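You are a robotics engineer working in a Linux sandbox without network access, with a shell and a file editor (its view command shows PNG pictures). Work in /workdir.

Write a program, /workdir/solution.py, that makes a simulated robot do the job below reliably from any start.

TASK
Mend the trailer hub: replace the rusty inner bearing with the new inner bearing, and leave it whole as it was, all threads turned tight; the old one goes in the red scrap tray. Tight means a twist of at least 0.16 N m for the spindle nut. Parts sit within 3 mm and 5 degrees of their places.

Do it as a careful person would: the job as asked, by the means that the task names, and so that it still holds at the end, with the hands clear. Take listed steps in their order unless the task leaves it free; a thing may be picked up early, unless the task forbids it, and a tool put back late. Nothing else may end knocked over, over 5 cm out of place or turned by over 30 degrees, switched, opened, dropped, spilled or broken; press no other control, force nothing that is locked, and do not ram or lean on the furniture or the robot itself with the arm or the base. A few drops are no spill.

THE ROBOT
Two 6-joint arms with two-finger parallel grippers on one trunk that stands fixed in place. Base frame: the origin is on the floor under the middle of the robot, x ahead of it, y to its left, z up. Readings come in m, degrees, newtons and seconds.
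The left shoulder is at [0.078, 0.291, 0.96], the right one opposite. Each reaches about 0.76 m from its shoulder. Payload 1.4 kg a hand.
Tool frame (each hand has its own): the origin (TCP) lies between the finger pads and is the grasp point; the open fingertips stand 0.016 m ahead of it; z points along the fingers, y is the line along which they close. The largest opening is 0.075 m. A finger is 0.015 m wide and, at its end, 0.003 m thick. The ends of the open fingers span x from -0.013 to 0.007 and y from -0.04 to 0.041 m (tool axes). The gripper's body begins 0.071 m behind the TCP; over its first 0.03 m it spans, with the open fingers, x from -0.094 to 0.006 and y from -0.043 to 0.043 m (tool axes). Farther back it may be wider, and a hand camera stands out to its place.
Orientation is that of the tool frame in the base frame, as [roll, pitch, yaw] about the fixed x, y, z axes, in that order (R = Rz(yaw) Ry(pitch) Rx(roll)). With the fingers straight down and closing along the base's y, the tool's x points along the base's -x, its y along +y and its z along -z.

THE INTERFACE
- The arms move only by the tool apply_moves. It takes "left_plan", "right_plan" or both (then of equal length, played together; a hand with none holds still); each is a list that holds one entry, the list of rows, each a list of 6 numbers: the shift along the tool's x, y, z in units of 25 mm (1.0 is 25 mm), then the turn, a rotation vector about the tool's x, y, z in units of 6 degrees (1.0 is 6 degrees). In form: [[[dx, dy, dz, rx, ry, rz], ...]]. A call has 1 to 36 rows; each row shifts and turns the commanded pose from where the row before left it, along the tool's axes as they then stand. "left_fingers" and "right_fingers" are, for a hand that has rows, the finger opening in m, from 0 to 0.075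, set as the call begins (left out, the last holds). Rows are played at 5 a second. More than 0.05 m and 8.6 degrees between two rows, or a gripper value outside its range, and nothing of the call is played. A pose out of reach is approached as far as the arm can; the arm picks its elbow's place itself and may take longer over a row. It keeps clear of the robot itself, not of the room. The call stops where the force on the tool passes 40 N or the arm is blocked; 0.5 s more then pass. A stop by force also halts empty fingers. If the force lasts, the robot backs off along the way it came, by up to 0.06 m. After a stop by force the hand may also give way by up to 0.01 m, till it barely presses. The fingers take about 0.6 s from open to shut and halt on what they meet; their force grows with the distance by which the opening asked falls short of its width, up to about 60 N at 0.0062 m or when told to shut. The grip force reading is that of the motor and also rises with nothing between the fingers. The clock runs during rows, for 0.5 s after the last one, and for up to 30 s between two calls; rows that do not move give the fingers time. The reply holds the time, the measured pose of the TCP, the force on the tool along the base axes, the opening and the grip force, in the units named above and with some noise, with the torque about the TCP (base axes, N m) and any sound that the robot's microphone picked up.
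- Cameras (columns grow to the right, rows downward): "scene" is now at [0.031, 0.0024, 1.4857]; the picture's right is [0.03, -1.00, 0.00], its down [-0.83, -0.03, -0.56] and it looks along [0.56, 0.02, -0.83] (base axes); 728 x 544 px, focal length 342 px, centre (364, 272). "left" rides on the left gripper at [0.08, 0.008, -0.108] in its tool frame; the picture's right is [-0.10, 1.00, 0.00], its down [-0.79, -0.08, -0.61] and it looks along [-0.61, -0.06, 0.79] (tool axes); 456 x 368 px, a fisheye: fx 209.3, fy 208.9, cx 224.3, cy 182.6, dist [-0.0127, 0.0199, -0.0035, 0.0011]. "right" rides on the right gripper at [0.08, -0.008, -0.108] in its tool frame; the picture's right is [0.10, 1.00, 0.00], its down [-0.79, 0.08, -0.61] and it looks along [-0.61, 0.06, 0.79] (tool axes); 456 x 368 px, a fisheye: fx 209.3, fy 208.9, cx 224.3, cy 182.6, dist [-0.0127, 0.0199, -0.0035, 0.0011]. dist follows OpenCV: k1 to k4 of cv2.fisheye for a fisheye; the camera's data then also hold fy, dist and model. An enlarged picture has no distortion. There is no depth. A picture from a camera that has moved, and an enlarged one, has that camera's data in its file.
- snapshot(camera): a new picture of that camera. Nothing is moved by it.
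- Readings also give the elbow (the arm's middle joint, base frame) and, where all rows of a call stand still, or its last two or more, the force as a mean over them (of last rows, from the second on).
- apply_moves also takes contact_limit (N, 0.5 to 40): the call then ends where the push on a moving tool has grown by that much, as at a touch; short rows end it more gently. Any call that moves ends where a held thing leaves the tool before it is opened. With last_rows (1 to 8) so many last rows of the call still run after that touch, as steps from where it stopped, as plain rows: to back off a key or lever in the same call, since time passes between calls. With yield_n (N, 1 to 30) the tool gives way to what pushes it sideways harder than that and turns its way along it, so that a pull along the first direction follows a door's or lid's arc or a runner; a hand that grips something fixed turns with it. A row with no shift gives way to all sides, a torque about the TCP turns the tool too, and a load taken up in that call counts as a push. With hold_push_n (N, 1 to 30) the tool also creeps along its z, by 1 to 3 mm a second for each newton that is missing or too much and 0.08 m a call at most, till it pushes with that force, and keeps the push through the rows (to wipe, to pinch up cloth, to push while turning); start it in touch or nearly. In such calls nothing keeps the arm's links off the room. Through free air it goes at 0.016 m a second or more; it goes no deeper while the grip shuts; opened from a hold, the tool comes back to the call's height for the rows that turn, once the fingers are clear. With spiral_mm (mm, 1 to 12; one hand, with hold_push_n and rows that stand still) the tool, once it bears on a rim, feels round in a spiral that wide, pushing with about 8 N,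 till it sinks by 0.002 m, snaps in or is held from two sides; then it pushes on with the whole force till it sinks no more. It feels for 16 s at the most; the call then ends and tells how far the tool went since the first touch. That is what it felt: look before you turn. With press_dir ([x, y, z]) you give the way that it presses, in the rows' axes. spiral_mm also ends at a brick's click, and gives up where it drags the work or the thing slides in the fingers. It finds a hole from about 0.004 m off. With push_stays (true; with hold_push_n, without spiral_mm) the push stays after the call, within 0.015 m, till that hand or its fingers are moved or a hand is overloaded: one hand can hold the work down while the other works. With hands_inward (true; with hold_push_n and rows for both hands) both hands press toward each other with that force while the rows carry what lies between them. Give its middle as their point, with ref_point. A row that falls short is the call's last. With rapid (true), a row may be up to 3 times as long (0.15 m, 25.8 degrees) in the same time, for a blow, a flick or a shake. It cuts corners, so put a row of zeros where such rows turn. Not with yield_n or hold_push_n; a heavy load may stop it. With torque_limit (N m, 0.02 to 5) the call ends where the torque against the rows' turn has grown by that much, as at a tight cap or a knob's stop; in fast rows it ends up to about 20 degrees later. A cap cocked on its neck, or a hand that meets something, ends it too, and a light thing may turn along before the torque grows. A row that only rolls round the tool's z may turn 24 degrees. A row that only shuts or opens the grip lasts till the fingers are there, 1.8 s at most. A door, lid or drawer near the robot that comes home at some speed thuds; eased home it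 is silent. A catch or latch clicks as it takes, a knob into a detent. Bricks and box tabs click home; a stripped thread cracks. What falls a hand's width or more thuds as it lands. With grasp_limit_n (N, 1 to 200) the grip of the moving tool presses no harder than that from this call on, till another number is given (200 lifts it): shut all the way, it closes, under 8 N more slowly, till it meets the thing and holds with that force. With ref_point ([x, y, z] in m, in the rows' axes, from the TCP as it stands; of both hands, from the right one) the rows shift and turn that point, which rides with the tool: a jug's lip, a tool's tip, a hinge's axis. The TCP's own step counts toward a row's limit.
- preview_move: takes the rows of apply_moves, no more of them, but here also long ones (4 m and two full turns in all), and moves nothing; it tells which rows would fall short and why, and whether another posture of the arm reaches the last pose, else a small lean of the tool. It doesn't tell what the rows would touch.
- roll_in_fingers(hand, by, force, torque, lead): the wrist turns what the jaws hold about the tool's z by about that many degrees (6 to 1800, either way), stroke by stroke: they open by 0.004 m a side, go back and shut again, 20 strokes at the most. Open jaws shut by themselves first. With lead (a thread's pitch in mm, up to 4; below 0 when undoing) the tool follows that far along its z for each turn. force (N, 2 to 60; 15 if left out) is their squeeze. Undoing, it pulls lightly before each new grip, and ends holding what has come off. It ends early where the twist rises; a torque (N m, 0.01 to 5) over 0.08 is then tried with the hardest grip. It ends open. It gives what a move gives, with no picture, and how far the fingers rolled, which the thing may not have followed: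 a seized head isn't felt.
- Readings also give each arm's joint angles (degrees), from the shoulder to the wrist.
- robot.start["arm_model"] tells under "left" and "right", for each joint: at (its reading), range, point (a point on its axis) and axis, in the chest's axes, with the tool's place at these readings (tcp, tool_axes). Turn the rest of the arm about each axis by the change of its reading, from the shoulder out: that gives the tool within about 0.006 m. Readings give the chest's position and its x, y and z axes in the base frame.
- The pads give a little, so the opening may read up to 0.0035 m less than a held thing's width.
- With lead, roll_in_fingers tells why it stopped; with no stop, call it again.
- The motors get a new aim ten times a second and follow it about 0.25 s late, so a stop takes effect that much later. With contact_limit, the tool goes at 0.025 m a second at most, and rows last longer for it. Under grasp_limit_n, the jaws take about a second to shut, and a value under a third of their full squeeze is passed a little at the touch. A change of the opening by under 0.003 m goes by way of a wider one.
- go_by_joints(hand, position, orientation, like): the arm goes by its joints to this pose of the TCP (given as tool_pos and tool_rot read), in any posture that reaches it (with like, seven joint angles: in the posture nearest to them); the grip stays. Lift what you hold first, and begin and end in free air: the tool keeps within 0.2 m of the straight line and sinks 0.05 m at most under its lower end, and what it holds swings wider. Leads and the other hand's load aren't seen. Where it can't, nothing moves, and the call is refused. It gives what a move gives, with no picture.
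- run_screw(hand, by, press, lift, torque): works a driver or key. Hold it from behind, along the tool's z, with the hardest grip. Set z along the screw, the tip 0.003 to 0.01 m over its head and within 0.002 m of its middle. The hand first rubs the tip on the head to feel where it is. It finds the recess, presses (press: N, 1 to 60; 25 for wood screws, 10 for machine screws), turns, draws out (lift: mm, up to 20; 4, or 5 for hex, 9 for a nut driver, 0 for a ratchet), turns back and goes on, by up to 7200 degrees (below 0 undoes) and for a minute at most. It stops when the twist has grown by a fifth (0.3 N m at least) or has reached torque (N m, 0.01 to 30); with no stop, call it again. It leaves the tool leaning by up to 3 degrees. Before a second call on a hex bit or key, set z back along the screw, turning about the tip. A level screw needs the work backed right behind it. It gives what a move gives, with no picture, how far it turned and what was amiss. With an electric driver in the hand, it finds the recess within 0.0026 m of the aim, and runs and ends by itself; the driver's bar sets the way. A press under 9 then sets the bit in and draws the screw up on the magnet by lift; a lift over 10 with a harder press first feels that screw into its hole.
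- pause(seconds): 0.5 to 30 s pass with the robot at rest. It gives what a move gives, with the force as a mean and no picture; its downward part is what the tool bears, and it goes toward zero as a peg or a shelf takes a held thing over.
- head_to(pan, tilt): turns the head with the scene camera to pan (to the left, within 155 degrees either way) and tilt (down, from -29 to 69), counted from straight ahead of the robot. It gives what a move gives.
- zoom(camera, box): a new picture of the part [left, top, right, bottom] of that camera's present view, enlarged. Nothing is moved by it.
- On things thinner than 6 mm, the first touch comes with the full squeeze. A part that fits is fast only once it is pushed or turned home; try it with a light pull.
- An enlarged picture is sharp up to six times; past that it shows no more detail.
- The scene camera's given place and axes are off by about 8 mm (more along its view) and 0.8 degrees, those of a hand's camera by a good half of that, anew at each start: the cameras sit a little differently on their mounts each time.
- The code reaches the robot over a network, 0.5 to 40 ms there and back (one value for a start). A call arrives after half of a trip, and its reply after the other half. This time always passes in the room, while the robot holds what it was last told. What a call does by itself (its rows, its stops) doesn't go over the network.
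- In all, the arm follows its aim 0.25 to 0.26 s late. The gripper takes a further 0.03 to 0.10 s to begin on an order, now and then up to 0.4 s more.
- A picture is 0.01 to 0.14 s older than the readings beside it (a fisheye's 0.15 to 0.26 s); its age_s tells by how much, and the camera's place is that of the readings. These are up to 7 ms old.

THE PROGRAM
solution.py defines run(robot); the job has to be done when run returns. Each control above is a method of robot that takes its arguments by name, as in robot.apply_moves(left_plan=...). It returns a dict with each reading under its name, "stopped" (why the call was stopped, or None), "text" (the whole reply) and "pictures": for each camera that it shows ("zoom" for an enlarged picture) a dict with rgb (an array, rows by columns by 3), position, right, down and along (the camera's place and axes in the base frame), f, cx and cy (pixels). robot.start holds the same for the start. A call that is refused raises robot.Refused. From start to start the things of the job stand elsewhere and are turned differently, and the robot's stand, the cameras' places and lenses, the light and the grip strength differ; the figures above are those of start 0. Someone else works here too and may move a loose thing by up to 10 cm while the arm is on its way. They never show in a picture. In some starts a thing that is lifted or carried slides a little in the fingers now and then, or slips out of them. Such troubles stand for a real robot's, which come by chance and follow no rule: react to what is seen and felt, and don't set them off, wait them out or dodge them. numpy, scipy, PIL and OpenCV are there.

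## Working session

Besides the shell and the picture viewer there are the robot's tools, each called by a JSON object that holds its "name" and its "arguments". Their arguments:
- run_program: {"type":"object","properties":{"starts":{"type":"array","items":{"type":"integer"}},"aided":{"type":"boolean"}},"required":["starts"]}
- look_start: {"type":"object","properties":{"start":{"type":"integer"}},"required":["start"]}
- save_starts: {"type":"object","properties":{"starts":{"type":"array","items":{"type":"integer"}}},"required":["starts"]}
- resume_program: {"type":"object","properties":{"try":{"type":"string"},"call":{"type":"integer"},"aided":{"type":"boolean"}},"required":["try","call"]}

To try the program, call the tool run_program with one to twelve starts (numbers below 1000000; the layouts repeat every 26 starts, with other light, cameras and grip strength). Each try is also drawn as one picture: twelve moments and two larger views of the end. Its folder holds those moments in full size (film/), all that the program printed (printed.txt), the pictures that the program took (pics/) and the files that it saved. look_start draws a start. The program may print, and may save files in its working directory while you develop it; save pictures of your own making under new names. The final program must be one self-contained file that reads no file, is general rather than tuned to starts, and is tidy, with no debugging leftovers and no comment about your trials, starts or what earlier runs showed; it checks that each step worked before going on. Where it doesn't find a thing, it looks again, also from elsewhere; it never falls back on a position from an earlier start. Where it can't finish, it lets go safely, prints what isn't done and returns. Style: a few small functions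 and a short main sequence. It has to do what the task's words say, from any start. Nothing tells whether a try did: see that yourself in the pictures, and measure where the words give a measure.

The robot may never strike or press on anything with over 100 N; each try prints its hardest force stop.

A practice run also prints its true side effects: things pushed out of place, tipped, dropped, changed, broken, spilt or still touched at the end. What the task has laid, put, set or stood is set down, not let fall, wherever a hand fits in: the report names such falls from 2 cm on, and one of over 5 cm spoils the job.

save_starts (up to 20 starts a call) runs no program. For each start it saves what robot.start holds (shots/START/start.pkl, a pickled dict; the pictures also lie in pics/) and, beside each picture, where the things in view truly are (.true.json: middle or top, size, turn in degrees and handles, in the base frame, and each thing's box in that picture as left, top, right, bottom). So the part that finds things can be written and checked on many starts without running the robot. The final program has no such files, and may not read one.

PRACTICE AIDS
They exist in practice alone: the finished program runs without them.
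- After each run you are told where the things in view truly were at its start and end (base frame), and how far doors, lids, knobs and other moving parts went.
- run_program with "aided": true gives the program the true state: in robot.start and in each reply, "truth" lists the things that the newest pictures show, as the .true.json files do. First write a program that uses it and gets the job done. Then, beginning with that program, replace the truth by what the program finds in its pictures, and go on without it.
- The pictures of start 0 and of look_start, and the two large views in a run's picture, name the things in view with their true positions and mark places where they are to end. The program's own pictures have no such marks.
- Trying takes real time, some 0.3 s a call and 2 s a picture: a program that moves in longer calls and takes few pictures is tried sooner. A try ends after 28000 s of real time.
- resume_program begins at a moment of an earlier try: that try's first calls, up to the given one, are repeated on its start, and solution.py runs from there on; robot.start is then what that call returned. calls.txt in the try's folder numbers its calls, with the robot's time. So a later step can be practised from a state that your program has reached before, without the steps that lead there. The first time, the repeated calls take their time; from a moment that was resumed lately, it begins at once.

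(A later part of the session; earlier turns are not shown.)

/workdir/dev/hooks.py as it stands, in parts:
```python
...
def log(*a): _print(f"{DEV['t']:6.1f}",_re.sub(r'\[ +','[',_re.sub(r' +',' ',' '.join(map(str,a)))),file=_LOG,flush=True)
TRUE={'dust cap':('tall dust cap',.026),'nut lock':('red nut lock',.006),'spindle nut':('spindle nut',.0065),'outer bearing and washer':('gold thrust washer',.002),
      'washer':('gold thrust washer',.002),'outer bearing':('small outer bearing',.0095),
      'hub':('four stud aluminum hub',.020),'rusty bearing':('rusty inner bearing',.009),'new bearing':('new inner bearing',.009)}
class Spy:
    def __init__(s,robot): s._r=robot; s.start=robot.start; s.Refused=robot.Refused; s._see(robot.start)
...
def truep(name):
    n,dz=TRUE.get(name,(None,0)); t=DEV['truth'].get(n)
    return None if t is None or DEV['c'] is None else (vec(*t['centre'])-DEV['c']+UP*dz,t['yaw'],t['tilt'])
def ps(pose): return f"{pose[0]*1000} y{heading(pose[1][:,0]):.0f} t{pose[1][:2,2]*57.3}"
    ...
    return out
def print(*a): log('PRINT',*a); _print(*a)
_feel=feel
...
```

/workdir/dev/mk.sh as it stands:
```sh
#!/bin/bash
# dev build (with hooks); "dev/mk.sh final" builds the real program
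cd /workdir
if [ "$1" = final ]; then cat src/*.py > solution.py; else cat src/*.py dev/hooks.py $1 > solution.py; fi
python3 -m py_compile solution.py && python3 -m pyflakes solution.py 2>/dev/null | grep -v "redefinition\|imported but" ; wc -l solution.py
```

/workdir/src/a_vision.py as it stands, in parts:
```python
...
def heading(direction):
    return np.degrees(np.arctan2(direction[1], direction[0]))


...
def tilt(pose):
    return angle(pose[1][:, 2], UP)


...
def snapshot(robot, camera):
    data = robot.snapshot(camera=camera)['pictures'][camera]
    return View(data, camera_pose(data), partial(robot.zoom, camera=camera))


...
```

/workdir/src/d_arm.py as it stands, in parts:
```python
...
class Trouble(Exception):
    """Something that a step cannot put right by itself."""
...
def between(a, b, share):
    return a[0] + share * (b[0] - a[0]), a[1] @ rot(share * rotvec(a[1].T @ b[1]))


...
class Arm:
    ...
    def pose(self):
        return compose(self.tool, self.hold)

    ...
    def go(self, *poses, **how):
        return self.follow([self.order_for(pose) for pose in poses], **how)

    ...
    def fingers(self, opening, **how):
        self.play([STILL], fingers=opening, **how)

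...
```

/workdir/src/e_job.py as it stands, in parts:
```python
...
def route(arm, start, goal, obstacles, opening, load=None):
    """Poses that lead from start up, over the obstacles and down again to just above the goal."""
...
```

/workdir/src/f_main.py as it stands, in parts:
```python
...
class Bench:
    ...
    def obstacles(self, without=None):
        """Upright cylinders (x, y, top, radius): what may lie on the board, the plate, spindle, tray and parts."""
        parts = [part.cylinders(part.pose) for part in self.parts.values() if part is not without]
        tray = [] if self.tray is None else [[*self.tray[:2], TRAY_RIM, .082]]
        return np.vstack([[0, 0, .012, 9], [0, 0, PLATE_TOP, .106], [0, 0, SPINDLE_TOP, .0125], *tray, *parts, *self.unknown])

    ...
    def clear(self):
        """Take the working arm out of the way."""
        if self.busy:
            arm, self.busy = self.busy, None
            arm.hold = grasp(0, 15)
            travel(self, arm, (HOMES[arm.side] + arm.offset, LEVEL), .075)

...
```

```bash
cd /workdir; cat src/e_*.py
```

```text
# ---------------------------------------------------------------- finding a way

HOMES = {'left': vec(.26, .47, 1.), 'right': vec(.3, -.38, 1.)}
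# Balls (x, y, z, radius) in the tool frame round the gripper's body, the camera and its line of sight.
BODY = np.array([[-.055, 0, -.115, .045], [-.01, 0, -.115, .045], [-.08, .028, -.083, .018], [-.08, -.028, -.083, .018],
                 [.08, 0, -.108, .03], [.05, 0, -.06, .008], [.028, 0, -.025, .008]])
MARGIN = .01
LEANS = -40, 42  # as far as the hand can lean either way close over the board
TURNING_SPOTS = {'left': [(-.14, .15), (-.14, -.05), (-.14, .27), (0, .22)], 'right': [(-.14, -.3), (-.14, -.15), (0, -.2)]}


def on_spindle(pose):
    return np.linalg.norm(pose[0][:2]) < .012


def upright(pose):
    return pose[0], about_z(heading(pose[1][:, 0]))


def steadied(pose):
    return upright(pose) if tilt(pose) < 8 else pose


def bearing_to(arm, point):
    """The hand's heading in which the arm reaches a point best."""
    return heading(point[:2] - arm.offset[:2] - SHOULDERS[arm.side])


def facing(part, pose, yaw):
    """The same place of a part, with its x axis as near a heading as its symmetry allows."""
    turn = yaw - heading(pose[1][:, 0])
    if part.symmetry:
        turn -= wrap(turn, part.symmetry)
    return pose[0], pose[1] @ about_z(turn)


def headroom(arm, pose, obstacles, opening, load=None, margin=MARGIN):
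    """By how much a pose must be raised for hand and load to pass over the obstacles (x, y, top, radius)."""
    fingers = [[x, side * (opening / 2 + y), z, radius] for side in (-1, 1)
               for x, y, z, radius in ((0, .002, .008, .009), (-.012, .002, -.03, .018), (-.047, .002, -.045, .014))]
    balls = np.vstack([BODY, fingers])
    posts = np.c_[placed(balls[:, :3], compose(pose, inverse(arm.hold))) - balls[:, 3:] * UP, balls[:, 3]]
    if load:
        x, y, top, radius = load.cylinders(pose)[0]
        posts = np.vstack([posts, [x, y, top - 2 * load.half_height(pose[1]), max(radius, load.radius)]])
    apart = np.linalg.norm(posts[:, None, :2] - obstacles[:, :2], axis=2) - posts[:, 3:] - obstacles[:, 3]
    return max(0, ((obstacles[:, 2] + margin - posts[:, 2:3]) * (apart < margin)).max())


def route(arm, start, goal, obstacles, opening, load=None):
    """Poses that lead from start up, over the obstacles and down again to just above the goal."""
    steps = int(max(np.linalg.norm((goal[0] - start[0])[:2]) / .03, angle(start[1][:, 2], goal[1][:, 2]) / 20)) + 1
    poses = [between(start, goal, i / steps) for i in range(steps + 1)]
    if load:
        poses = [at_height(pose, min(start[0][2], goal[0][2])) for pose in poses]
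    need = vec(*(pose[0][2] + headroom(arm, pose, obstacles, opening, load) for pose in poses))
    need[0], need[-1] = max(need[0], start[0][2]), max(need[-1], goal[0][2])
    need = np.max([need, np.r_[need[1:], 0], np.r_[0, need[:-1]]], 0)
    heights = np.minimum(np.maximum.accumulate(need), np.maximum.accumulate(need[::-1])[::-1])
    return [at_height(pose, z) for pose, z in zip(poses, heights)] + [raised(goal, headroom(arm, goal, obstacles, opening, load))]


def travel(bench, arm, goal, opening=None):
    """Bring the hand to just above a goal; the fingers take a new opening once they have risen clear."""
    poses = route(arm, arm.pose, goal, bench.obstacles(arm.part), max(arm.width, opening or 0), arm.part)
    if opening:
        arm.go(poses.pop(0), rest=0)
    arm.go(*poses, step=.045, fingers=opening)


def crowding(bench, arm, part, pose):
    """How far other things stand in the way of the hand that holds a part in this pose."""
    return round(headroom(arm, pose, bench.obstacles(part)[2:], part.opening, margin=.002), 3)


def free_heading(bench, arm, part, pose, rank=0):
    """A pose of the part, turned so that the hand has room to hold it there; a higher rank gives a lesser choice."""
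    options = [facing(part, pose, bearing_to(arm, pose[0]) + turn) for turn in (0, 20, -20, 40, -40, 60, -60, 80, -80)]
    return sorted(options, key=lambda option: 0 if on_spindle(pose) else crowding(bench, arm, part, option))[rank % len(options)]


def can_carry(bench, arm, part, pick, place):
    return (arm.reaches([*route(arm, arm.pose, pick, bench.obstacles(), part.opening)[1:], pick])
            and arm.reaches([*route(arm, pick, place, bench.obstacles(part), part.width, part), place]))


def choose_grasp(bench, arm, part, goal):
    """Choose how to hold the part on its way to the goal; returns the goal as held, or None if out of reach."""
    def ends():
        return free_heading(bench, arm, part, part.pose, rank), free_heading(bench, arm, part, goal)

    for rank in (part.balks, 0, 1, 2):
        if arm.lean_to_reach(part.depth, lambda: can_carry(bench, arm, part, *ends())):
            part.pose, place = ends()
            return place
    return None


def turning_grasps(part):
    """The ways (pose, slant, lean, lean at the end) to take a fallen part by its middle and tip it toward upright."""
    if tilt(part.pose) > 160:
        lies = [(yaw, slant) for yaw in range(-180, 180, 30) for slant in (180, -180)]
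    else:
        lies = [(heading(side * part.pose[1][:, 2]), side * tilt(part.pose)) for side in (1, -1)]
    return [(part.around(part.middle(part.pose), about_z(yaw) @ about_y(slant)), slant, lean, np.clip(lean + slant, *LEANS))
            for yaw, slant in lies for lean in np.linspace(*LEANS, 7)]


def turning_places(bench, arm, part, slant, lean):
    """Poses in which a part can be set down with this slant and lean, with room to take it again the other way."""
    axes, places = about_y(slant), []
    for wish in TURNING_SPOTS[arm.side]:
        middle = vec(*bench.free_spot(part, wish)[:2], part.half_height(axes))
        for turn in (80, -80, 55, -55, 20, -20):
            place, room = part.around(middle, about_z(bearing_to(arm, middle) + turn) @ axes), []
            for each in (lean, -lean):
                arm.hold = middle_grasp(part, slant, each)
                room.append(crowding(bench, arm, part, place))
            places.append((max(room), place))
    return [place for room, place in places if room < .002]


def choose_turn(bench, arm, part):
    """Choose how to hold a fallen part; returns the pose in which to set it down, or None if out of reach."""
    def merit(way):
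        pick, slant, lean, last = way
        arm.hold = middle_grasp(part, slant, lean)
        off = abs(wrap(heading(np.cross(pick[1][:, 1], UP)) - bearing_to(arm, pick[0]), 360))
        return off > 115, crowding(bench, arm, part, pick), round(abs(slant + lean - last)), off

    ways = sorted(turning_grasps(part), key=merit)
    for pick, slant, lean, last in ways[part.balks:][:12]:
        places = turning_places(bench, arm, part, slant + lean - last, last)
        arm.hold = middle_grasp(part, slant, lean)
        for place in sorted(places, key=lambda place: angle(place[1][:, 1], pick[1][:, 1]) > 100)[:4]:
            if can_carry(bench, arm, part, pick, place):
                part.pose = pick
                return place
    return None


# ---------------------------------------------------------------- taking and putting

def sight(arm, part, reach, spin=False):
    """Look for a part within reach of where it was last seen, and note its pose."""
    arm.look()
    reaches = vec(reach, reach, .002 if on_spindle(part.pose) else reach)
    pose, score = seek(portrait(arm.view, part, part.pose, reach), part, part.pose, reaches, spin=spin)
    if score > .21:
        part.pose = pose
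    return score > .21


def watch(arm, part, reach, spin=False):
    if not sight(arm, part, reach, spin):
        raise Astray(f'the {part.name} is not where it should be')


def feel(arm):
    """See how the held part lies in the fingers; False if it has tipped too far to be set right by the hand."""
    arm.look()
    pose, score = seek(portrait(arm.view, arm.part, arm.pose, .008), arm.part, arm.pose, vec(.008, 0, .008), lean=20)
    position, axes = compose(inverse(arm.tool), pose) if score > .28 else arm.hold
    straight = angle(axes[:, 2], arm.taken[:, 2]) < 8
    arm.hold = position, axes if straight else arm.taken
    return straight


def near(arm, goal, tolerance):
    return (abs((goal[0] - arm.pose[0]) @ goal[1]) < tolerance).all() and angle(goal[1][:, 2], arm.pose[1][:, 2]) < 1.5


def close_in(arm, part):
    """Lower the open fingers round a part, till they are in place or rest on something."""
    arm.go(raised(steadied(part.pose), min(part.depth + .002, .012)))
    watch(arm, part, .004)
    for order in [arm.order_for(raised(steadied(part.pose), rise)) for rise in (.005, 0)]:
        if not arm.bears:
            arm.follow([order], rest=0)
    for _ in range(4):
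        watch(arm, part, .003)
        if arm.bears or near(arm, steadied(part.pose), vec(.002, .0025, .001)):
            break
        arm.correct(steadied(part.pose))
    if arm.bears and arm.pose[0][2] > part.pose[0][2] + .003:
        part.balks += 1
        arm.go(raised(arm.pose, .012))
        raise Again(f'the fingers have no room round the {part.name}')


def take(bench, arm, part):
    widest = 2 * part.radius if tilt(part.pose) > FALLEN else part.width
    travel(bench, arm, part.pose, part.opening)
    watch(arm, part, .015, spin=part.symmetry == 60)
    for _ in range(4):
        close_in(arm, part)
        arm.fingers(part.width - .008, grasp_limit_n=55)
        if part.width - .003 < arm.width < widest + .001:
            arm.part, arm.taken, part.missed, part.balks = part, arm.hold[1], [], 0
            return
        arm.hold = arm.hold[0] + arm.hold[1] @ UP * .0012 * np.sign(part.width - arm.width), arm.hold[1]
        arm.fingers(part.opening)
    part.balks += 1
    raise Astray(f'no grip on the {part.name}')


def lift(arm):
    """Raise the held part, if it is on the spindle till it is clear of it."""
    part, pose = arm.part, steadied(arm.pose)
    threaded = on_spindle(pose) and tilt(pose) < FALLEN
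    if threaded:
        pose = upright((UP * pose[0][2], pose[1]))
    arm.go(raised(pose, .012), step=.004)
    if threaded:
        arm.go(at_height(pose, SPINDLE_TOP + MARGIN + part.height), step=.02)
    feel(arm)


def settle(arm, goal, tolerance):
    """Line the held part up with a goal; returns whether it lies straight in the fingers."""
    for _ in range(5):
        straight = feel(arm)
        if near(arm, goal, vec(tolerance, tolerance, .005)):
            break
        arm.correct(goal)
    return straight


def lower(arm, goal, slack):
    """Go straight down till the held part is at the goal or bears on something; returns whether it is within slack of it."""
    order, start, way = arm.command, arm.read[0][2], arm.pose[0][2] - goal[0][2]
    snaps, snapped = arm.part.snaps and on_spindle(goal), False
    depth, sunk, push = 0, 0, .003
    while depth < way + push and depth - sunk < push + .003 and not snapped:
        depth = min(depth + .006, way + push)
        arm.follow([raised(order, -depth)], rest=0)
        sunk, snapped = start - arm.read[0][2], 'snap' in str(arm.reply.get('heard'))
        if snaps and way - sunk < .004:
            push = .016
    feel(arm)
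    there = snapped if snaps else arm.pose[0][2] < goal[0][2] + slack
    arm.follow([raised(order, (-.001 if there else .008) - sunk)], step=.005, rest=0)
    return there


def release(arm):
    part, arm.part = arm.part, None
    part.pose = steadied(arm.pose)
    arm.fingers(part.opening)


def put_down(bench, arm, goal):
    """Bring the held part to the goal and let go; False, still holding it, if it does not go there."""
    exact = on_spindle(goal)
    lift(arm)
    travel(bench, arm, goal)
    for _ in range(3 if exact else 1):
        if not settle(arm, at_height(goal, arm.pose[0][2]), .0007 if exact else .005) and exact:
            break
        if lower(arm, goal, .0025 if exact else .009):
            release(arm)
            return True
    if not exact:
        bench.unknown.append([*goal[0][:2], arm.part.middle(arm.pose)[2] - arm.part.half_height(goal[1]), arm.part.radius])
    return False


def set_aside(bench, arm):
    for _ in range(3):
        spot = bench.free_spot(arm.part, arm.pose[0][:2] - vec(.1, 0))
        if put_down(bench, arm, free_heading(bench, arm, arm.part, (spot, LEVEL))):
            return
    raise Trouble(f'there is no room for the {arm.part.name}')


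def carry(bench, side, part, goal):
    """Take a part and put it down so that its top face is at the goal; False if this arm cannot reach both."""
    arm = bench.use(side)
    goal = choose_grasp(bench, arm, part, (goal, LEVEL))
    if goal:
        take(bench, arm, part)
        if not put_down(bench, arm, goal):
            raise Again(f'the {part.name} did not go to its place')
        watch(arm, part, .005)
    return bool(goal)


def turn_up(bench, side, part):
    """Set a fallen part on free board, tipped as far toward upright as the hand can; False if this arm cannot reach it."""
    arm = bench.use(side)
    goal = choose_turn(bench, arm, part)
    if goal:
        take(bench, arm, part)
        if not put_down(bench, arm, goal):
            release(arm)
        bench.find(part)
    return bool(goal)


# ---------------------------------------------------------------- the nut

NUT_TIGHT = .104  # height of its top face


class Wrench:
    """The hand swinging round the spindle. How it misses its orders changes with its heading, and is measured first."""

    def __init__(self, bench, nut, way):
        arm = self.arm = bench.use('left')
        yaws = bearing_to(arm, nut.pose[0]) + way * np.linspace(-60, 60, 5)
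        poses = [(UP * (SPINDLE_TOP + nut.depth + .003), about_z(yaw)) for yaw in yaws]
        if not arm.lean_to_reach(nut.depth, lambda: arm.reaches(poses), least=22):
            raise Trouble('the spindle nut is out of reach')
        misses = []
        travel(bench, arm, poses[0], nut.opening)
        arm.look()
        for pose in poses:
            arm.go(pose)
            arm.look()
            misses.append([*arm.tool[0] - arm.command[0], *rotvec(arm.tool[1] @ arm.command[1].T)])
        self.miss, self.begin, self.end, self.yaw = np.polyfit(yaws, misses, 2), yaws[0], yaws[-1], yaws[-1]
        self.nut = nut
        if not self.see_nut(yaws[2]):
            raise Trouble('the spindle nut is not on the spindle')
        first = self.begin + way * (way * (heading(nut.pose[1][:, 0]) - self.begin) % 60)
        self.swing(first, .02)
        self.swing(first)
        self.trail = arm.command[0] - arm.read[0]

    def order(self, yaw, rise):
        position, axes = compose((UP * (NUT_TIGHT + rise), about_z(yaw)), inverse(self.arm.hold))
        miss = np.polyval(self.miss, yaw)
        return position - miss[:3], rot(-miss[3:]) @ axes

    def swing(self, to, rise=0, **how):
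        yaws = np.linspace(self.yaw, to, int(abs(to - self.yaw) / 7.6) + 2)[1:]
        stopped = self.arm.follow([self.order(yaw, rise) for yaw in yaws], step=.01, **how)
        self.yaw = to
        if stopped:
            self.yaw = min(yaws, key=lambda yaw: np.linalg.norm(rotvec(self.order(yaw, rise)[1].T @ self.arm.read[1])))
            self.arm.command = self.order(self.yaw, rise)[0], self.arm.read[1]
        return stopped

    def see_nut(self, yaw):
        self.swing(self.yaw, .022)
        self.swing(yaw, .022)
        self.nut.pose = self.nut.pose[0], about_z(yaw)
        return sight(self.arm, self.nut, .004, spin=True)

    def grip(self):
        self.arm.fingers(.022, grasp_limit_n=25)
        if not .028 < self.arm.width < .036:
            raise Trouble('no grip on the spindle nut')

    def let_go(self):
        self.arm.fingers(self.nut.opening)

    def go_back(self):
        self.let_go()
        self.swing(self.begin)
        position, axes = self.arm.command
        self.arm.command = (position + self.arm.read[0] + self.trail) / 2, axes


def unscrew(bench, nut):
    """Turn the nut up its thread till it follows a light pull, and leave it lying there."""
    nut.pose = UP * NUT_TIGHT, LEVEL
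    wrench = Wrench(bench, nut, 1)
    for stroke in range(20):
        wrench.grip()
        wrench.swing(wrench.end, .002)
        if stroke >= 11:
            height = wrench.arm.pose[0][2]
            wrench.swing(wrench.end, .009)
            free = wrench.arm.pose[0][2] - height > .004
            wrench.swing(wrench.end)
            if free:
                wrench.let_go()
                nut.pose = UP * nut.seat, about_z(wrench.end)
                return
        wrench.go_back()
    raise Trouble('the spindle nut does not come off')


def tighten(bench, nut):
    """Screw the nut down till it twice stops the hand at the same place, with about double the twist asked for."""
    wrench = Wrench(bench, nut, -1)
    for _ in range(24):
        wrench.grip()
        stops = [np.inf]
        while wrench.swing(wrench.end, -.003, torque_limit=.3):
            stops.append(wrench.yaw)
            if stops[-2] - stops[-1] < 12:
                wrench.let_go()
                nut.pose = UP * NUT_TIGHT, LEVEL
                if not wrench.see_nut(wrench.end + 60) or nut.pose[0][2] > NUT_TIGHT + .003:
                    raise Trouble('the spindle nut jams before it is down')
                return
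        wrench.go_back()
    raise Trouble('the spindle nut does not get tight')
```

```bash
cd /workdir; cat src/f_*.py
```

```text
# ---------------------------------------------------------------- the whole bench

PARKING = dict(cap=vec(-.035, .275), lock=vec(-.13, .255), nut=vec(-.13, .18), washer=vec(-.135, .03), outer=vec(-.13, .105), hub=vec(0, .16))
BETWEEN_ARMS = vec(-.13, -.08)
HEAD_TURNS = ((10, 58), (-8, 52), (28, 62))
LOOKOUTS = (('left', .02, .12, -40), ('left', -.1, -.02, 0), ('left', .02, .3, -30), ('left', -.14, .2, -20), ('right', -.03, -.2, 20))


class Bench:
    """The board with all that is on it, as last seen, and the arms that work at it."""

    def __init__(self, robot):
        self.robot, self.parts, self.unknown = robot, make_parts(), []
        self.origin, self.tray = None, None
        self.arms, self.busy = {side: Arm(robot, side) for side in HOMES}, None

    def begin(self):
        for arm in self.arms.values():
            arm.go(at_height(arm.pose, max(.9, arm.pose[0][2])), (HOMES[arm.side], LEVEL), step=.045, fingers=.075)
        self.find_tray()
        self.find(self.parts['new'])

    def views(self):
        """Pictures of the board: from the head, turned one way after another, then from the hands, held over it."""
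        self.clear()
        for pan, tilt in HEAD_TURNS:
            self.robot.head_to(pan=pan, tilt=tilt)
            view = snapshot(self.robot, 'scene')
            given = view.pose
            view.pose = given[0] - find_board(view), given[1]
            if locate(view, np.repeat([.015, .02], 3), (8, 4, 2)) >= 100:
                self.origin = compose(given, inverse(view.pose))[0]
                yield view
        if self.origin is None:
            raise Trouble('the board is not to be seen')
        for side, x, y, turn in LOOKOUTS:
            arm, spot = self.use(side), vec(x, y, .14)
            pose = spot, about_z(bearing_to(arm, spot) + turn)
            if arm.lean_to_reach(0, lambda: arm.reaches([pose])):
                travel(self, arm, pose, .075)
                arm.look()
                yield arm.view

    def find_tray(self):
        for view in self.views():
            tray = find_tray(view)
            if tray is not None:
                self.tray = tray
                return tray
        raise Trouble('the scrap tray is not to be found')

    def find(self, part):
        """Look all over the board for a part; a pose in which the hand has missed it counts only if it shows in no other."""
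        for missed in (part.missed, []):
            for view in self.views():
                found = [pair for pair in search(view, part, self.floor(part)) if not any(alike(pair[0], pose) for pose in missed)]
                pose, score = max(found, key=lambda pair: pair[1], default=(None, 0))
                if score > 1:
                    part.pose = steadied(pose)
                    if part.symmetry and tilt(pose) < FALLEN:
                        part.pose = steadied(seek(portrait(view, part, pose, .005), part, pose, np.zeros(3), spin=True)[0])
                    return
        raise Trouble(f'the {part.name} is not to be found')

    def obstacles(self, without=None):
        """Upright cylinders (x, y, top, radius): what may lie on the board, the plate, spindle, tray and parts."""
        parts = [part.cylinders(part.pose) for part in self.parts.values() if part is not without]
        tray = [] if self.tray is None else [[*self.tray[:2], TRAY_RIM, .082]]
        return np.vstack([[0, 0, .012, 9], [0, 0, PLATE_TOP, .106], [0, 0, SPINDLE_TOP, .0125], *tray, *parts, *self.unknown])

    def floor(self, part):
        """The points on which a part may have come to rest."""
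        spots = grid(np.arange(-.26, .2, .003), np.arange(-.48, .48, .003))
        heights = np.where((abs(spots - BOARD_MIDDLE) < BOARD_HALF).all(1), 0, TABLE)
        heights[(abs(spots) < PLATE_HALF).all(1)] = PLATE_TOP
        heights[np.linalg.norm(spots - self.tray[:2], axis=1) < .055] = TRAY_FLOOR
        free = np.ones(len(spots), bool)
        for other in self.parts.values():
            apart = np.linalg.norm(spots - other.pose[0][:2], axis=1)
            if other is not part:
                free &= apart > .015
                if other.name == 'hub':
                    heights = np.select([apart < .036, apart < other.radius], other.pose[0][2] - vec(0, .019), heights)
        seat = np.linalg.norm(spots, axis=1) < .012
        heights[seat] = part.seat - part.height
        return np.c_[spots, heights][free | seat]

    def free_spot(self, part, wish):
        """Where the top face of a part will be on the free piece of board that is nearest to a wish."""
        spots = grid(np.arange(-.2, .13, .005), np.arange(-.4, .305, .005))
        room = [(BOARD_HALF - abs(spots - BOARD_MIDDLE)).min(1), .305 - spots[:, 1], abs(spots).max(1) - PLATE_HALF - .015]
        room += [np.linalg.norm(spots - middle, axis=1) - radius - .025 for *middle, _, radius in self.obstacles(part)[2:]]
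        lack = np.maximum(0, part.radius - np.min(room, 0))
        return vec(*spots[(np.linalg.norm(spots - wish, axis=1) + 20 * lack).argmin()], part.height)

    def clear(self):
        """Take the working arm out of the way."""
        if self.busy:
            arm, self.busy = self.busy, None
            arm.hold = grasp(0, 15)
            travel(self, arm, (HOMES[arm.side] + arm.offset, LEVEL), .075)

    def use(self, side):
        """An arm that is ready for work, with the other one out of the way."""
        arm = self.arms[side]
        if self.busy is not arm:
            self.clear()
        self.busy = arm
        if not arm.calibrated:
            arm.offset = -self.origin
        for x, y in ((-.06, .24), (-.1, .2), (-.15, .14), (0, .28)):
            spot = vec(x, y if side == 'left' else -y, .1), LEVEL
            if not arm.calibrated and arm.lean_to_reach(0, lambda: arm.reaches([raised(spot, .05), spot]), least=7):
                arm.go(raised(spot, .05), step=.045, fingers=.075)
                if arm.look(first=True):
                    arm.go(spot)
                    arm.look()
                    arm.calibrate()
        if not arm.calibrated:
            raise Trouble(f'the {side} hand camera does not find the board and the fingers')
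        return arm


def search(view, part, floor):
    """The poses in which a picture seems to show a part on the floor, each with its evidence."""
    places = [place for y in (-.27, 0, .27) for place in likely_places(view.close_up(vec(-.03, y, 0), .2), part, floor)]
    return [pair for ground, middle in places for pair in likely_poses(view.close_up(middle, 1.8 * part.radius), part, ground, middle)]


def alike(a, b):
    return np.linalg.norm(a[0] - b[0]) < .01 and angle(a[1][:, 2], b[1][:, 2]) < 10


def recover(bench, part, trouble):
    """Set a part down if it is still held and find it again; one lost over the spindle is first sought on its seat."""
    arm = bench.busy
    if arm and arm.part:
        set_aside(bench, arm)
    elif not isinstance(trouble, Astray):
        return
    elif not isinstance(trouble, Slipped):
        part.missed.append(part.pose)
    else:
        lost_at, part.pose = part.pose[0], (UP * part.seat, LEVEL)
        if np.linalg.norm(lost_at[:2]) < .03:
            return
    if arm:
        arm.go(at_height(arm.pose, max(arm.pose[0][2], part.height + .05)), fingers=part.opening)
    bench.find(part)


def bring(bench, part, place):
    """Get a part to the place that a function names, however often it has to be found, turned up, taken anew or passed on."""
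    trouble = None
    for _ in range(12):
        try:
            recover(bench, part, trouble)
            trouble = None
            if tilt(part.pose) > FALLEN:
                moved = any(turn_up(bench, side, part) for side in HOMES)
            else:
                goal = place()
                if any(carry(bench, side, part, goal) for side in HOMES):
                    return
                moved = any(carry(bench, side, part, bench.free_spot(part, BETWEEN_ARMS)) for side in HOMES)
            if not moved:
                raise Astray(f'the {part.name} is out of reach')
        except Again as again:
            trouble = again
            print(trouble)
    raise Trouble(f'the {part.name} keeps going astray')


def scrap(bench, part):
    for _ in range(3):
        bring(bench, part, lambda: bench.find_tray() + UP * part.height)
        if np.linalg.norm((part.pose[0] - bench.find_tray())[:2]) < .04:
            return
    raise Trouble(f'the {part.name} is not in the scrap tray')


def mend(bench):
    parts = bench.parts
    bench.begin()
    for name in PARKING:
        if name == 'nut':
            unscrew(bench, parts[name])
        bring(bench, parts[name], lambda: bench.free_spot(parts[name], PARKING[name]))
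    scrap(bench, parts['old'])
    for name in ('new', *reversed(PARKING)):
        bring(bench, parts[name], lambda: UP * parts[name].seat)
        if name == 'nut':
            tighten(bench, parts[name])
    bench.clear()


def give_up(bench):
    """Set down what is held, let go and take the hand away."""
    arm = bench.busy
    with suppress(Trouble):
        if arm.part:
            set_aside(bench, arm)
    with suppress(Trouble):
        arm.part = None
        arm.fingers(min(.075, arm.width + .015))
        bench.clear()


def run(robot):
    bench = Bench(robot)
    try:
        mend(bench)
    except Trouble as trouble:
        print('Not finished:', trouble)
        if bench.busy:
            give_up(bench)
```

```bash
cd /workdir; cat dev/inject_tail.py; cat dev/ev.sh dev/brief.sh; python3 - <<'E'
import re
s=open('dev/hooks.py').read()
if '_turn=' not in s:
    s=s.replace("def print(*a):","""_turn=choose_turn
def choose_turn(bench,arm,part):
    DEV['prev']=0; DEV['cur']=TRUE[part.name][0]; before=part.pose; out=_turn(bench,arm,part)
    log('=== TURN',arm.side,part.name,ps(before),'tilt %.0f'%tilt(before),'pick',ps(part.pose),'yY %.0f'%heading(part.pose[1][:,1]),'->',out and (ps(out),'tilt %.0f'%tilt(out),'yY %.0f'%heading(out[1][:,1])),'previews',DEV['prev'],'call',DEV['n'])
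    return out
def print(*a):""")
    open('dev/hooks.py','w').write(s)
E
dev/mk.sh
```

```text
import random
RND=random.Random(); INJ=dict(n=0)
def drop(arm,tag):
    part=arm.part; w=arm.width; INJ['n']+=1; log('NOTE inject',tag,part.name,ps(arm.pose))
    arm.part=None; arm.fingers(min(.075,w+.012)); arm.part=part
    try: arm.fingers(w-.008)
    except Slipped: raise
    log('NOTE still held')
_travel=travel
def travel(bench,arm,goal,opening=None):
    if arm.part and INJ['n']<INJ_MAX and RND.random()<P_TRAVEL:
        poses = route(arm, arm.pose, goal, bench.obstacles(arm.part), arm.width, arm.part)
        pts=[between(a,b,s) for a,b in zip(poses,poses[1:]) for s in (0,.25,.5,.75)]
        ok=[i for i,p in enumerate(pts) if ZONE(np.linalg.norm(p[0][:2]),arm.part)]
        if ok:
            i=RND.choice(ok); arm.go(*poses[:i//4+1],pts[i],step=.045); drop(arm,'travel')
    _travel(bench,arm,goal,opening)
_feel2=feel
def feel(arm):
    if INJ['n']<INJ_MAX and on_spindle(arm.pose) and RND.random()<P_SPINDLE: drop(arm,'spindle')
    return _feel2(arm)
INJ_MAX=5; P_TRAVEL=.2; P_SPINDLE=.07; ZONE=lambda r,part: r>.105+part.radius*.5
#!/bin/bash
# only the unusual events of runs with this prefix
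for r in /workdir/runs/$1*; do echo "-- $(basename $r) $(tail -1 $r/log.txt | cut -c1-6)s snaps $(grep -c 'HEARD snap' $r/log.txt)"; grep -E "PRINT|HEARD|ODD|FAILED|STOP|NOTE" $r/log.txt | grep -vE "stops so far|HEARD (pop|snap)$|torque grew|^ +[0-9]\.[0-9] NOTE find" | sed 's/t\[[^]]*\]//g;s/array//' | cut -c1-${2:-130} | head -${3:-14}; done
#!/bin/bash
# events of a run
grep -E "CARRY|PRINT|HEARD|ODD|FAILED|STOP.*(left the|passed|blocked|torque)|NOTE" runs/$1/log.txt | sed "s/t\[[^]]*\]//g; s/ previews.*call/ #/" | cut -c1-${2:-130}
1389 solution.py
```

{"name": "run_program", "arguments": {"starts": [101], "aided": true}}

```text
start 101: the program ran to its end; ended at 715 s after 841 calls; force stops 0; side effects: none; picture: runs/040_start101/film.png
truly, at the start (base frame, m): new inner bearing middle [0.557, -0.034, 0.758], turned 166.0 degrees; four stud aluminum hub middle [0.49, 0.115, 0.805], turned -90.0 degrees; tall dust cap middle [0.49, 0.115, 0.843], turned -90.0 degrees; scrap top [0.424, -0.145, 0.753], turned -155.0 degrees; red scrap tray middle [0.424, -0.145, 0.761], turned -155.0 degrees; hub job board middle [0.455, 0.115, 0.748], turned -90.0 degrees; spindle stand middle [0.49, 0.115, 0.805], turned -90.0 degrees
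truly, at the end (base frame, m): four stud aluminum hub middle [0.49, 0.116, 0.805], turned -90.0 degrees; tall dust cap middle [0.49, 0.116, 0.843], turned -90.0 degrees; rusty inner bearing middle [0.428, -0.143, 0.762], turned -118.0 degrees; scrap top [0.424, -0.145, 0.753], turned -155.0 degrees; red scrap tray middle [0.424, -0.145, 0.761], turned -155.0 degrees
the hub slipped from the fingers
the hub is not where it should be
```

```bash
cd /workdir; dev/brief.sh 040_start101 170
```

```text
   6.9 NOTE find new bearing [64.6 -149.1 20.5] y0  true (array([67., -149., 18.]), 166.0, 0)
  26.4 === CARRY dust cap [0. 0. 120.] y-23  -> [-35. 275. 53.] y15  lean 17 # 34
  35.6  HEARD pop
  36.9 NOTE feel True dust cap [0.7 -0.1 3. ] [0.1 -0.8 -0. ] w 0.054
  46.7 === CARRY nut lock [0. 0. 116.] y-23  -> [-130. 255. 12.] y16  lean 17 # 69
  58.5  HEARD pop
 221.7 === CARRY spindle nut [0. 0. 110.] y-22  -> [-130. 180. 13.] y-0  lean 17 # 191
 240.8 === CARRY washer [0. 0. 90.] y-23  -> [-135. 30. 4.] y-28  lean 17 # 223
 264.8 === CARRY outer bearing [0. 0. 86.] y-24  -> [-130. 105. 19.] y-16  lean 17 # 267
 283.6 === CARRY hub [0. 0. 76.] y0  -> [15. 160. 53.] y0  lean 17 # 299
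 309.5 === CARRY rusty bearing [0. 0. 50.] y-23  -> [-65.3 -261.1 22. ] y-51  lean 26 # 342
 341.2 === CARRY new bearing [64.6 -149.1 20.5] y-35  -> [0. 0. 50.] y-24  lean 29 # 387
 373.3 === CARRY hub [9.7 155.2 53.9] y-0  -> [0. 0. 76.] y0  lean 17 # 438
 386.1  HEARD thud
 386.1  STOP stopped in row 11 (left hand): the held thing left the tool;
 386.1 PRINT the hub slipped from the fingers
 386.1 === CARRY hub [0. 0. 76.] y0  -> [0. 0. 76.] y0  lean 17 # 456
 388.2 PRINT the hub is not where it should be
 395.0 NOTE find hub [-0.6 104.2 55.7] y-2  true (array([3., 105., 53.]), -93.0, 0)
 395.0 === CARRY hub [-0.6 104.2 55.7] y-2  -> [0. 0. 76.] y0  lean 17 # 486
 440.5 === CARRY outer bearing [-128.3 103.7 17.6] y-15  -> [0. 0. 86.] y-23  lean 17 # 542
 467.2 === CARRY washer [-133.8 33. 3.5] y-28  -> [0. 0. 90.] y-23  lean 17 # 591
 490.1 === CARRY spindle nut [-130.5 177.7 13. ] y0  -> [0. 0. 110.] y0  lean 17 # 636
 655.7  STOP stopped in row 6 (left hand): the torque grew by the amount 
 656.6  STOP stopped in row 2 (left hand): the torque grew by the amount 
 659.9 === CARRY nut lock [-128.5 251.9 10.8] y14  -> [0. 0. 116.] y-23  lean 17 # 752
 681.5  HEARD snap
 683.3 === CARRY dust cap [-33.7 269.3 50.6] y13  -> [0. 0. 120.] y-23  lean 17 # 795
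 707.6  HEARD snap
```

```bash
cd /workdir; ls -l --time-style=full-iso runs/040_start101 | awk '{print $7,$9}' | sort | sed -n '2,3p;$p'; grep -n "hub" runs/040_start101/log.txt | sed -n '20,60p' | cut -c1-170
```

```text
00:00:00.000000000 calls.txt
00:00:00.000000000 film.png
15:38:16.170718548 film
342: 395.0 === CARRY hub [-0.6 104.2 55.7] y-2 t[0. 0.] -> [0. 0. 76.] y0 t[0. 0.] lean 17 previews 2 call 486
345: 413.1  see hub 0.48 [2.3 104.4 54.3] y-3 t[0. 0.1] | err [-0.7 -0.6 1.3] y-93 t0 | look [-1.5 -2.2 0.2] [-0.6 0.5 -0. ]
347: 414.7  see hub 0.49 [2.6 104.7 54. ] y-3 t[-0.1 0.3] | err [-0.4 -0.3 1. ] y-93 t0 | look [0.1 -0.9 0.9] [-0. -0. -0.1]
350: 416.2  see hub 0.47 [2.6 104.8 54.3] y-3 t[-0.1 0.3] | err [-0.4 -0.2 1.3] y-93 t0 | look [-0. -0.2 -0.3] [-0.1 0.2 -0.1]
352: 417.1  see hub 0.48 [2.5 105.1 54.4] y-3 t[-0.2 0.3] | err [-0.5 0.1 1.4] y-93 t0 | look [0.1 0.5 -0.1] [0. 0. -0.1]
355: 419.7  see hub 0.42 [-3.4 106.8 57.1] y-3 t[1.1 0. ] | err [-0.4 0.8 1.1] y-93 t1 | look [-1. 0.2 -1.5] [0.1 0.3 -0. ]
357: 422.3  see hub 0.39 [1.3 0.8 176.1] y-0 t[-0.9 -0.8] | err [-0.7 -0.2 1.1] y-90 t1 | look [1.1 1.8 -0.7] [0.5 -0.7 0. ]
359: 423.3  see hub 0.38 [0.5 0.8 176.3] y-0 t[-0.6 -0.9] | err [-1.5 -0.2 1.3] y-90 t1 | look [-0.6 -0.4 -0.4] [0.1 -0.1 0. ]
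361: 424.3  see hub 0.39 [0.3 1. 175.9] y-0 t[-0.3 -0.5] | err [-0.7 0. 1.9] y-90 t1 | look [0.2 0.2 0.4] [0.1 -0.1 -0. ]
363: 425.3  see hub 0.38 [0.4 0.3 176.7] y0 t[-0.3 -0.2] | err [-0.6 0.3 1.7] y-90 t0 | look [0. 0.1 -0.4] [-0.1 0.2 0. ]
382: 438.6  see hub 0.34 [-0.2 0.9 77.2] y0 t[-0.2 0.3] | err [-0.2 -0.1 1.2] y-90 t0 | look [0.6 0.5 1.5] [-0. -0. 0.1]
385: 440.5  see hub 0.39 [-0.4 0.7 77.1] y0 t[-0.2 0. ] | err [-0.4 -0.3 1.1] y-90 t0 | look [-0.2 0. -0.2] [0. 0. 0.]
```

View /workdir/runs/040_start101/film.png

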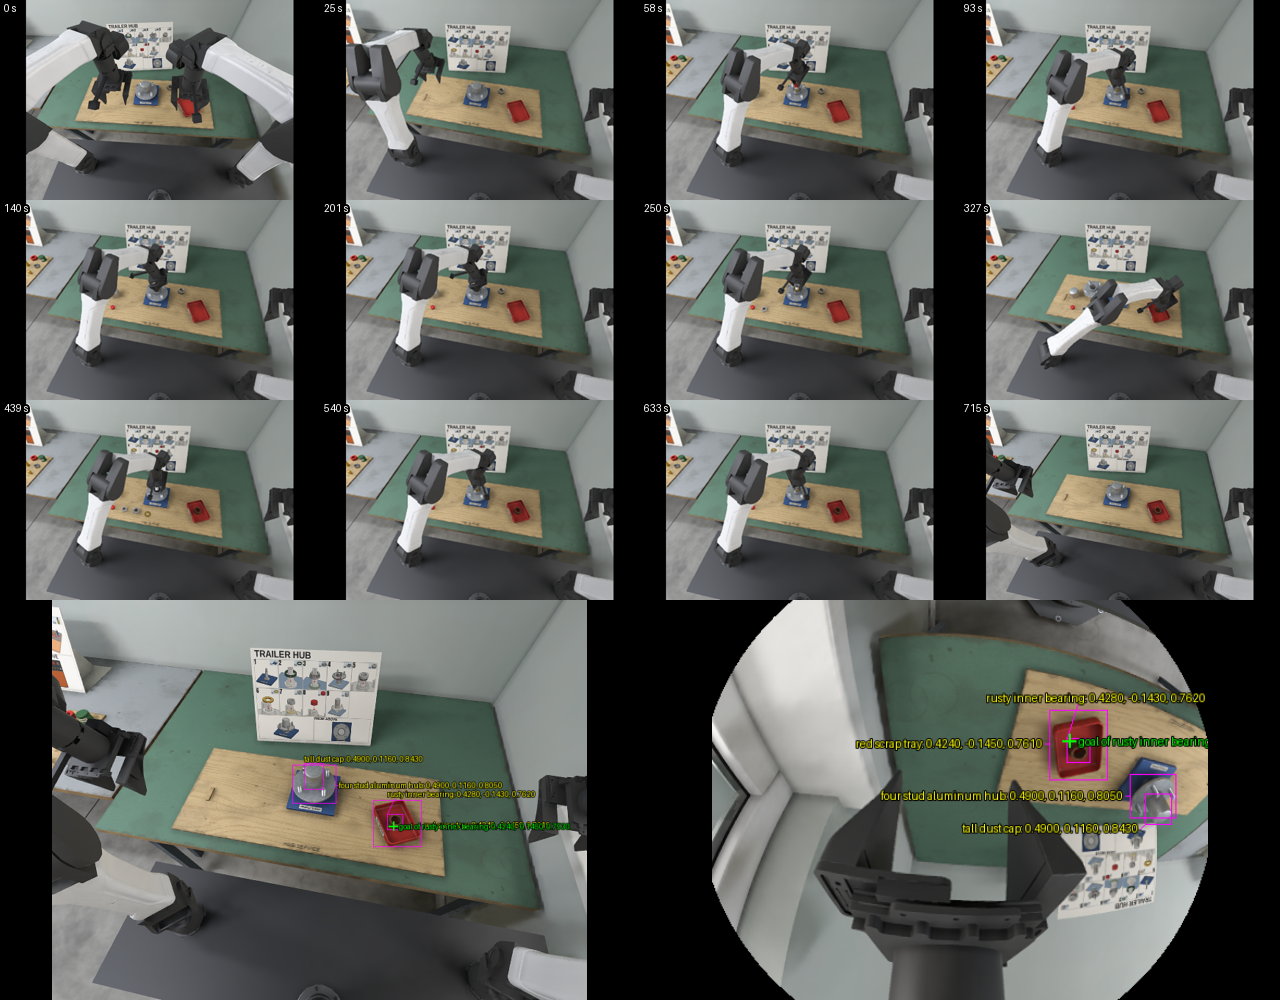

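```bash
cd /workdir; cat > dev/tumble_tail.py <<'E'
import random
RND=random.Random(); DROPPED=[]
WHICH=['dust cap','nut lock']; STOP_AT='nut'; ZONE=lambda r,part: .03<r<.1
def drop(arm,tag):
    part=arm.part; w=arm.width; DROPPED.append(part.name); log('NOTE inject',tag,part.name,ps(arm.pose))
    arm.part=None; arm.fingers(min(.075,w+.012)); arm.part=part
    arm.fingers(w-.008)
    log('NOTE still held')
_travel=travel
def travel(bench,arm,goal,opening=None):
    if arm.part and arm.part.name in WHICH and arm.part.name not in DROPPED:
        poses = route(arm, arm.pose, goal, bench.obstacles(arm.part), arm.width, arm.part)
        pts=[between(a,b,s) for a,b in zip(poses,poses[1:]) for s in (0,.25,.5,.75)]
        ok=[i for i,p in enumerate(pts) if ZONE(np.linalg.norm(p[0][:2]),arm.part)]
        if ok:
            i=RND.choice(ok); arm.go(*poses[:i//4+1],pts[i],step=.045); drop(arm,'travel')
    _travel(bench,arm,goal,opening)
_unscrew=unscrew
def unscrew(bench,nut):
    if STOP_AT=='nut':
        bench.clear(); snapshot(bench.robot,'scene')
        log('NOTE END',[(n,truep(n)) for n in WHICH]); raise Trouble('test over')
    _unscrew(bench,nut)
E
dev/mk.sh dev/tumble_tail.py
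```

```text
1412 solution.py
```

{"name": "run_program", "arguments": {"starts": [102,103,104,105], "aided": true}}

```text
start 102: the program ran to its end; ended at 734 s after 520 calls; force stops 0; side effects: none; picture: runs/041_start102/film.png
truly, at the start (base frame, m): new inner bearing middle [0.49, 0.004, 0.758], turned -109.0 degrees; four stud aluminum hub middle [0.54, 0.165, 0.805], turned -90.0 degrees; tall dust cap middle [0.54, 0.165, 0.843], turned -90.0 degrees; scrap top [0.435, -0.125, 0.753], turned -90.0 degrees; red scrap tray middle [0.435, -0.125, 0.761], turned -90.0 degrees; hub job board middle [0.505, 0.165, 0.748], turned -90.0 degrees; spindle stand middle [0.54, 0.165, 0.805], turned -90.0 degrees
truly, at the end (base frame, m): new inner bearing middle [0.49, 0.004, 0.758], turned -109.0 degrees; four stud aluminum hub middle [0.539, 0.165, 0.805], turned -90.0 degrees; small outer bearing middle [0.54, 0.165, 0.825], turned -90.0 degrees; gold thrust washer middle [0.54, 0.165, 0.837], turned -90.0 degrees; spindle nut middle [0.54, 0.165, 0.846], turned -90.0 degrees; red nut lock middle [0.54, 0.165, 0.859], turned -90.0 degrees; tall dust cap middle [0.501, 0.417, 0.777], turned 9.0 degrees; scrap top [0.435, -0.125, 0.753], turned -90.0 degrees; red scrap tray middle [0.435, -0.125, 0.761], turned -90.0 degrees
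the dust cap slipped from the fingers
the dust cap is not where it should be
Not finished: the dust cap is not to be found

start 103: the program ran to its end; ended at 592 s after 784 calls; force stops 0; side effects: none; picture: runs/041_start103/film.png
truly, at the start (base frame, m): new inner bearing middle [0.527, -0.067, 0.758], turned 104.0 degrees; four stud aluminum hub middle [0.54, 0.165, 0.805], turned -90.0 degrees; tall dust cap middle [0.54, 0.165, 0.843], turned -90.0 degrees; scrap top [0.435, -0.125, 0.753], turned -90.0 degrees; red scrap tray middle [0.435, -0.125, 0.761], turned -90.0 degrees
truly, at the end (base frame, m): new inner bearing middle [0.527, -0.067, 0.758], turned 104.0 degrees; four stud aluminum hub middle [0.54, 0.164, 0.805], turned -84.0 degrees; small outer bearing middle [0.54, 0.164, 0.825], turned -84.0 degrees; gold thrust washer middle [0.54, 0.164, 0.837], turned -84.0 degrees; spindle nut middle [0.54, 0.165, 0.846], turned -90.0 degrees; red nut lock middle [0.406, 0.436, 0.755], turned 175.0 degrees; tall dust cap middle [0.502, 0.443, 0.776], turned 167.0 degrees; scrap top [0.435, -0.125, 0.753], turned -90.0 degrees; red scrap tray middle [0.435, -0.125, 0.761], turned -90.0 degrees
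the dust cap slipped from the fingers
the nut lock slipped from the fingers
the nut lock is not where it should be
Not finished: test over

start 104: the program ran to its end; ended at 1022 s after 686 calls; force stops 0; side effects: none; picture: runs/041_start104/film.png
truly, at the start (base frame, m): new inner bearing middle [0.492, -0.052, 0.758], turned 95.0 degrees; four stud aluminum hub middle [0.54, 0.115, 0.805], turned -90.0 degrees; tall dust cap middle [0.54, 0.115, 0.843], turned -90.0 degrees; scrap top [0.435, -0.175, 0.753], turned -90.0 degrees; red scrap tray middle [0.435, -0.175, 0.761], turned -90.0 degrees; hub job board middle [0.505, 0.115, 0.748], turned -90.0 degrees; spindle stand middle [0.54, 0.115, 0.805], turned -90.0 degrees
truly, at the end (base frame, m): new inner bearing middle [0.492, -0.052, 0.758], turned 95.0 degrees; four stud aluminum hub middle [0.539, 0.115, 0.805], turned -90.0 degrees; small outer bearing middle [0.54, 0.115, 0.825], turned -90.0 degrees; gold thrust washer middle [0.54, 0.115, 0.837], turned -90.0 degrees; spindle nut middle [0.54, 0.115, 0.846], turned -90.0 degrees; red nut lock middle [0.54, 0.115, 0.859], turned -90.0 degrees; tall dust cap middle [0.5, 0.363, 0.777], turned -171.0 degrees; scrap top [0.435, -0.175, 0.753], turned -90.0 degrees; red scrap tray middle [0.435, -0.175, 0.761], turned -90.0 degrees
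the dust cap slipped from the fingers
the dust cap is not where it should be
Not finished: the dust cap is not to be found

start 105: the program ran to its end; ended at 623 s after 413 calls; force stops 0; side effects: none; picture: runs/041_start105/film.png
truly, at the start (base frame, m): new inner bearing middle [0.558, -0.084, 0.758], turned 45.0 degrees; four stud aluminum hub middle [0.49, 0.115, 0.805], turned -90.0 degrees; tall dust cap middle [0.49, 0.115, 0.843], turned -90.0 degrees; scrap top [0.407, -0.088, 0.753], turned 77.0 degrees; red scrap tray middle [0.407, -0.088, 0.761], turned 77.0 degrees; hub job board middle [0.455, 0.115, 0.748], turned -90.0 degrees; spindle stand middle [0.49, 0.115, 0.805], turned -90.0 degrees
truly, at the end (base frame, m): new inner bearing middle [0.558, -0.084, 0.758], turned 45.0 degrees; four stud aluminum hub middle [0.49, 0.115, 0.805], turned -90.0 degrees; small outer bearing middle [0.49, 0.115, 0.825], turned -91.0 degrees; gold thrust washer middle [0.49, 0.115, 0.837], turned -91.0 degrees; spindle nut middle [0.49, 0.115, 0.846], turned -90.0 degrees; red nut lock middle [0.49, 0.115, 0.859], turned -90.0 degrees; tall dust cap middle [0.48, 0.22, 0.777], turned 6.0 degrees; scrap top [0.407, -0.088, 0.753], turned 77.0 degrees; red scrap tray middle [0.407, -0.088, 0.761], turned 77.0 degrees
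the dust cap slipped from the fingers
Not finished: the dust cap is not to be found
```

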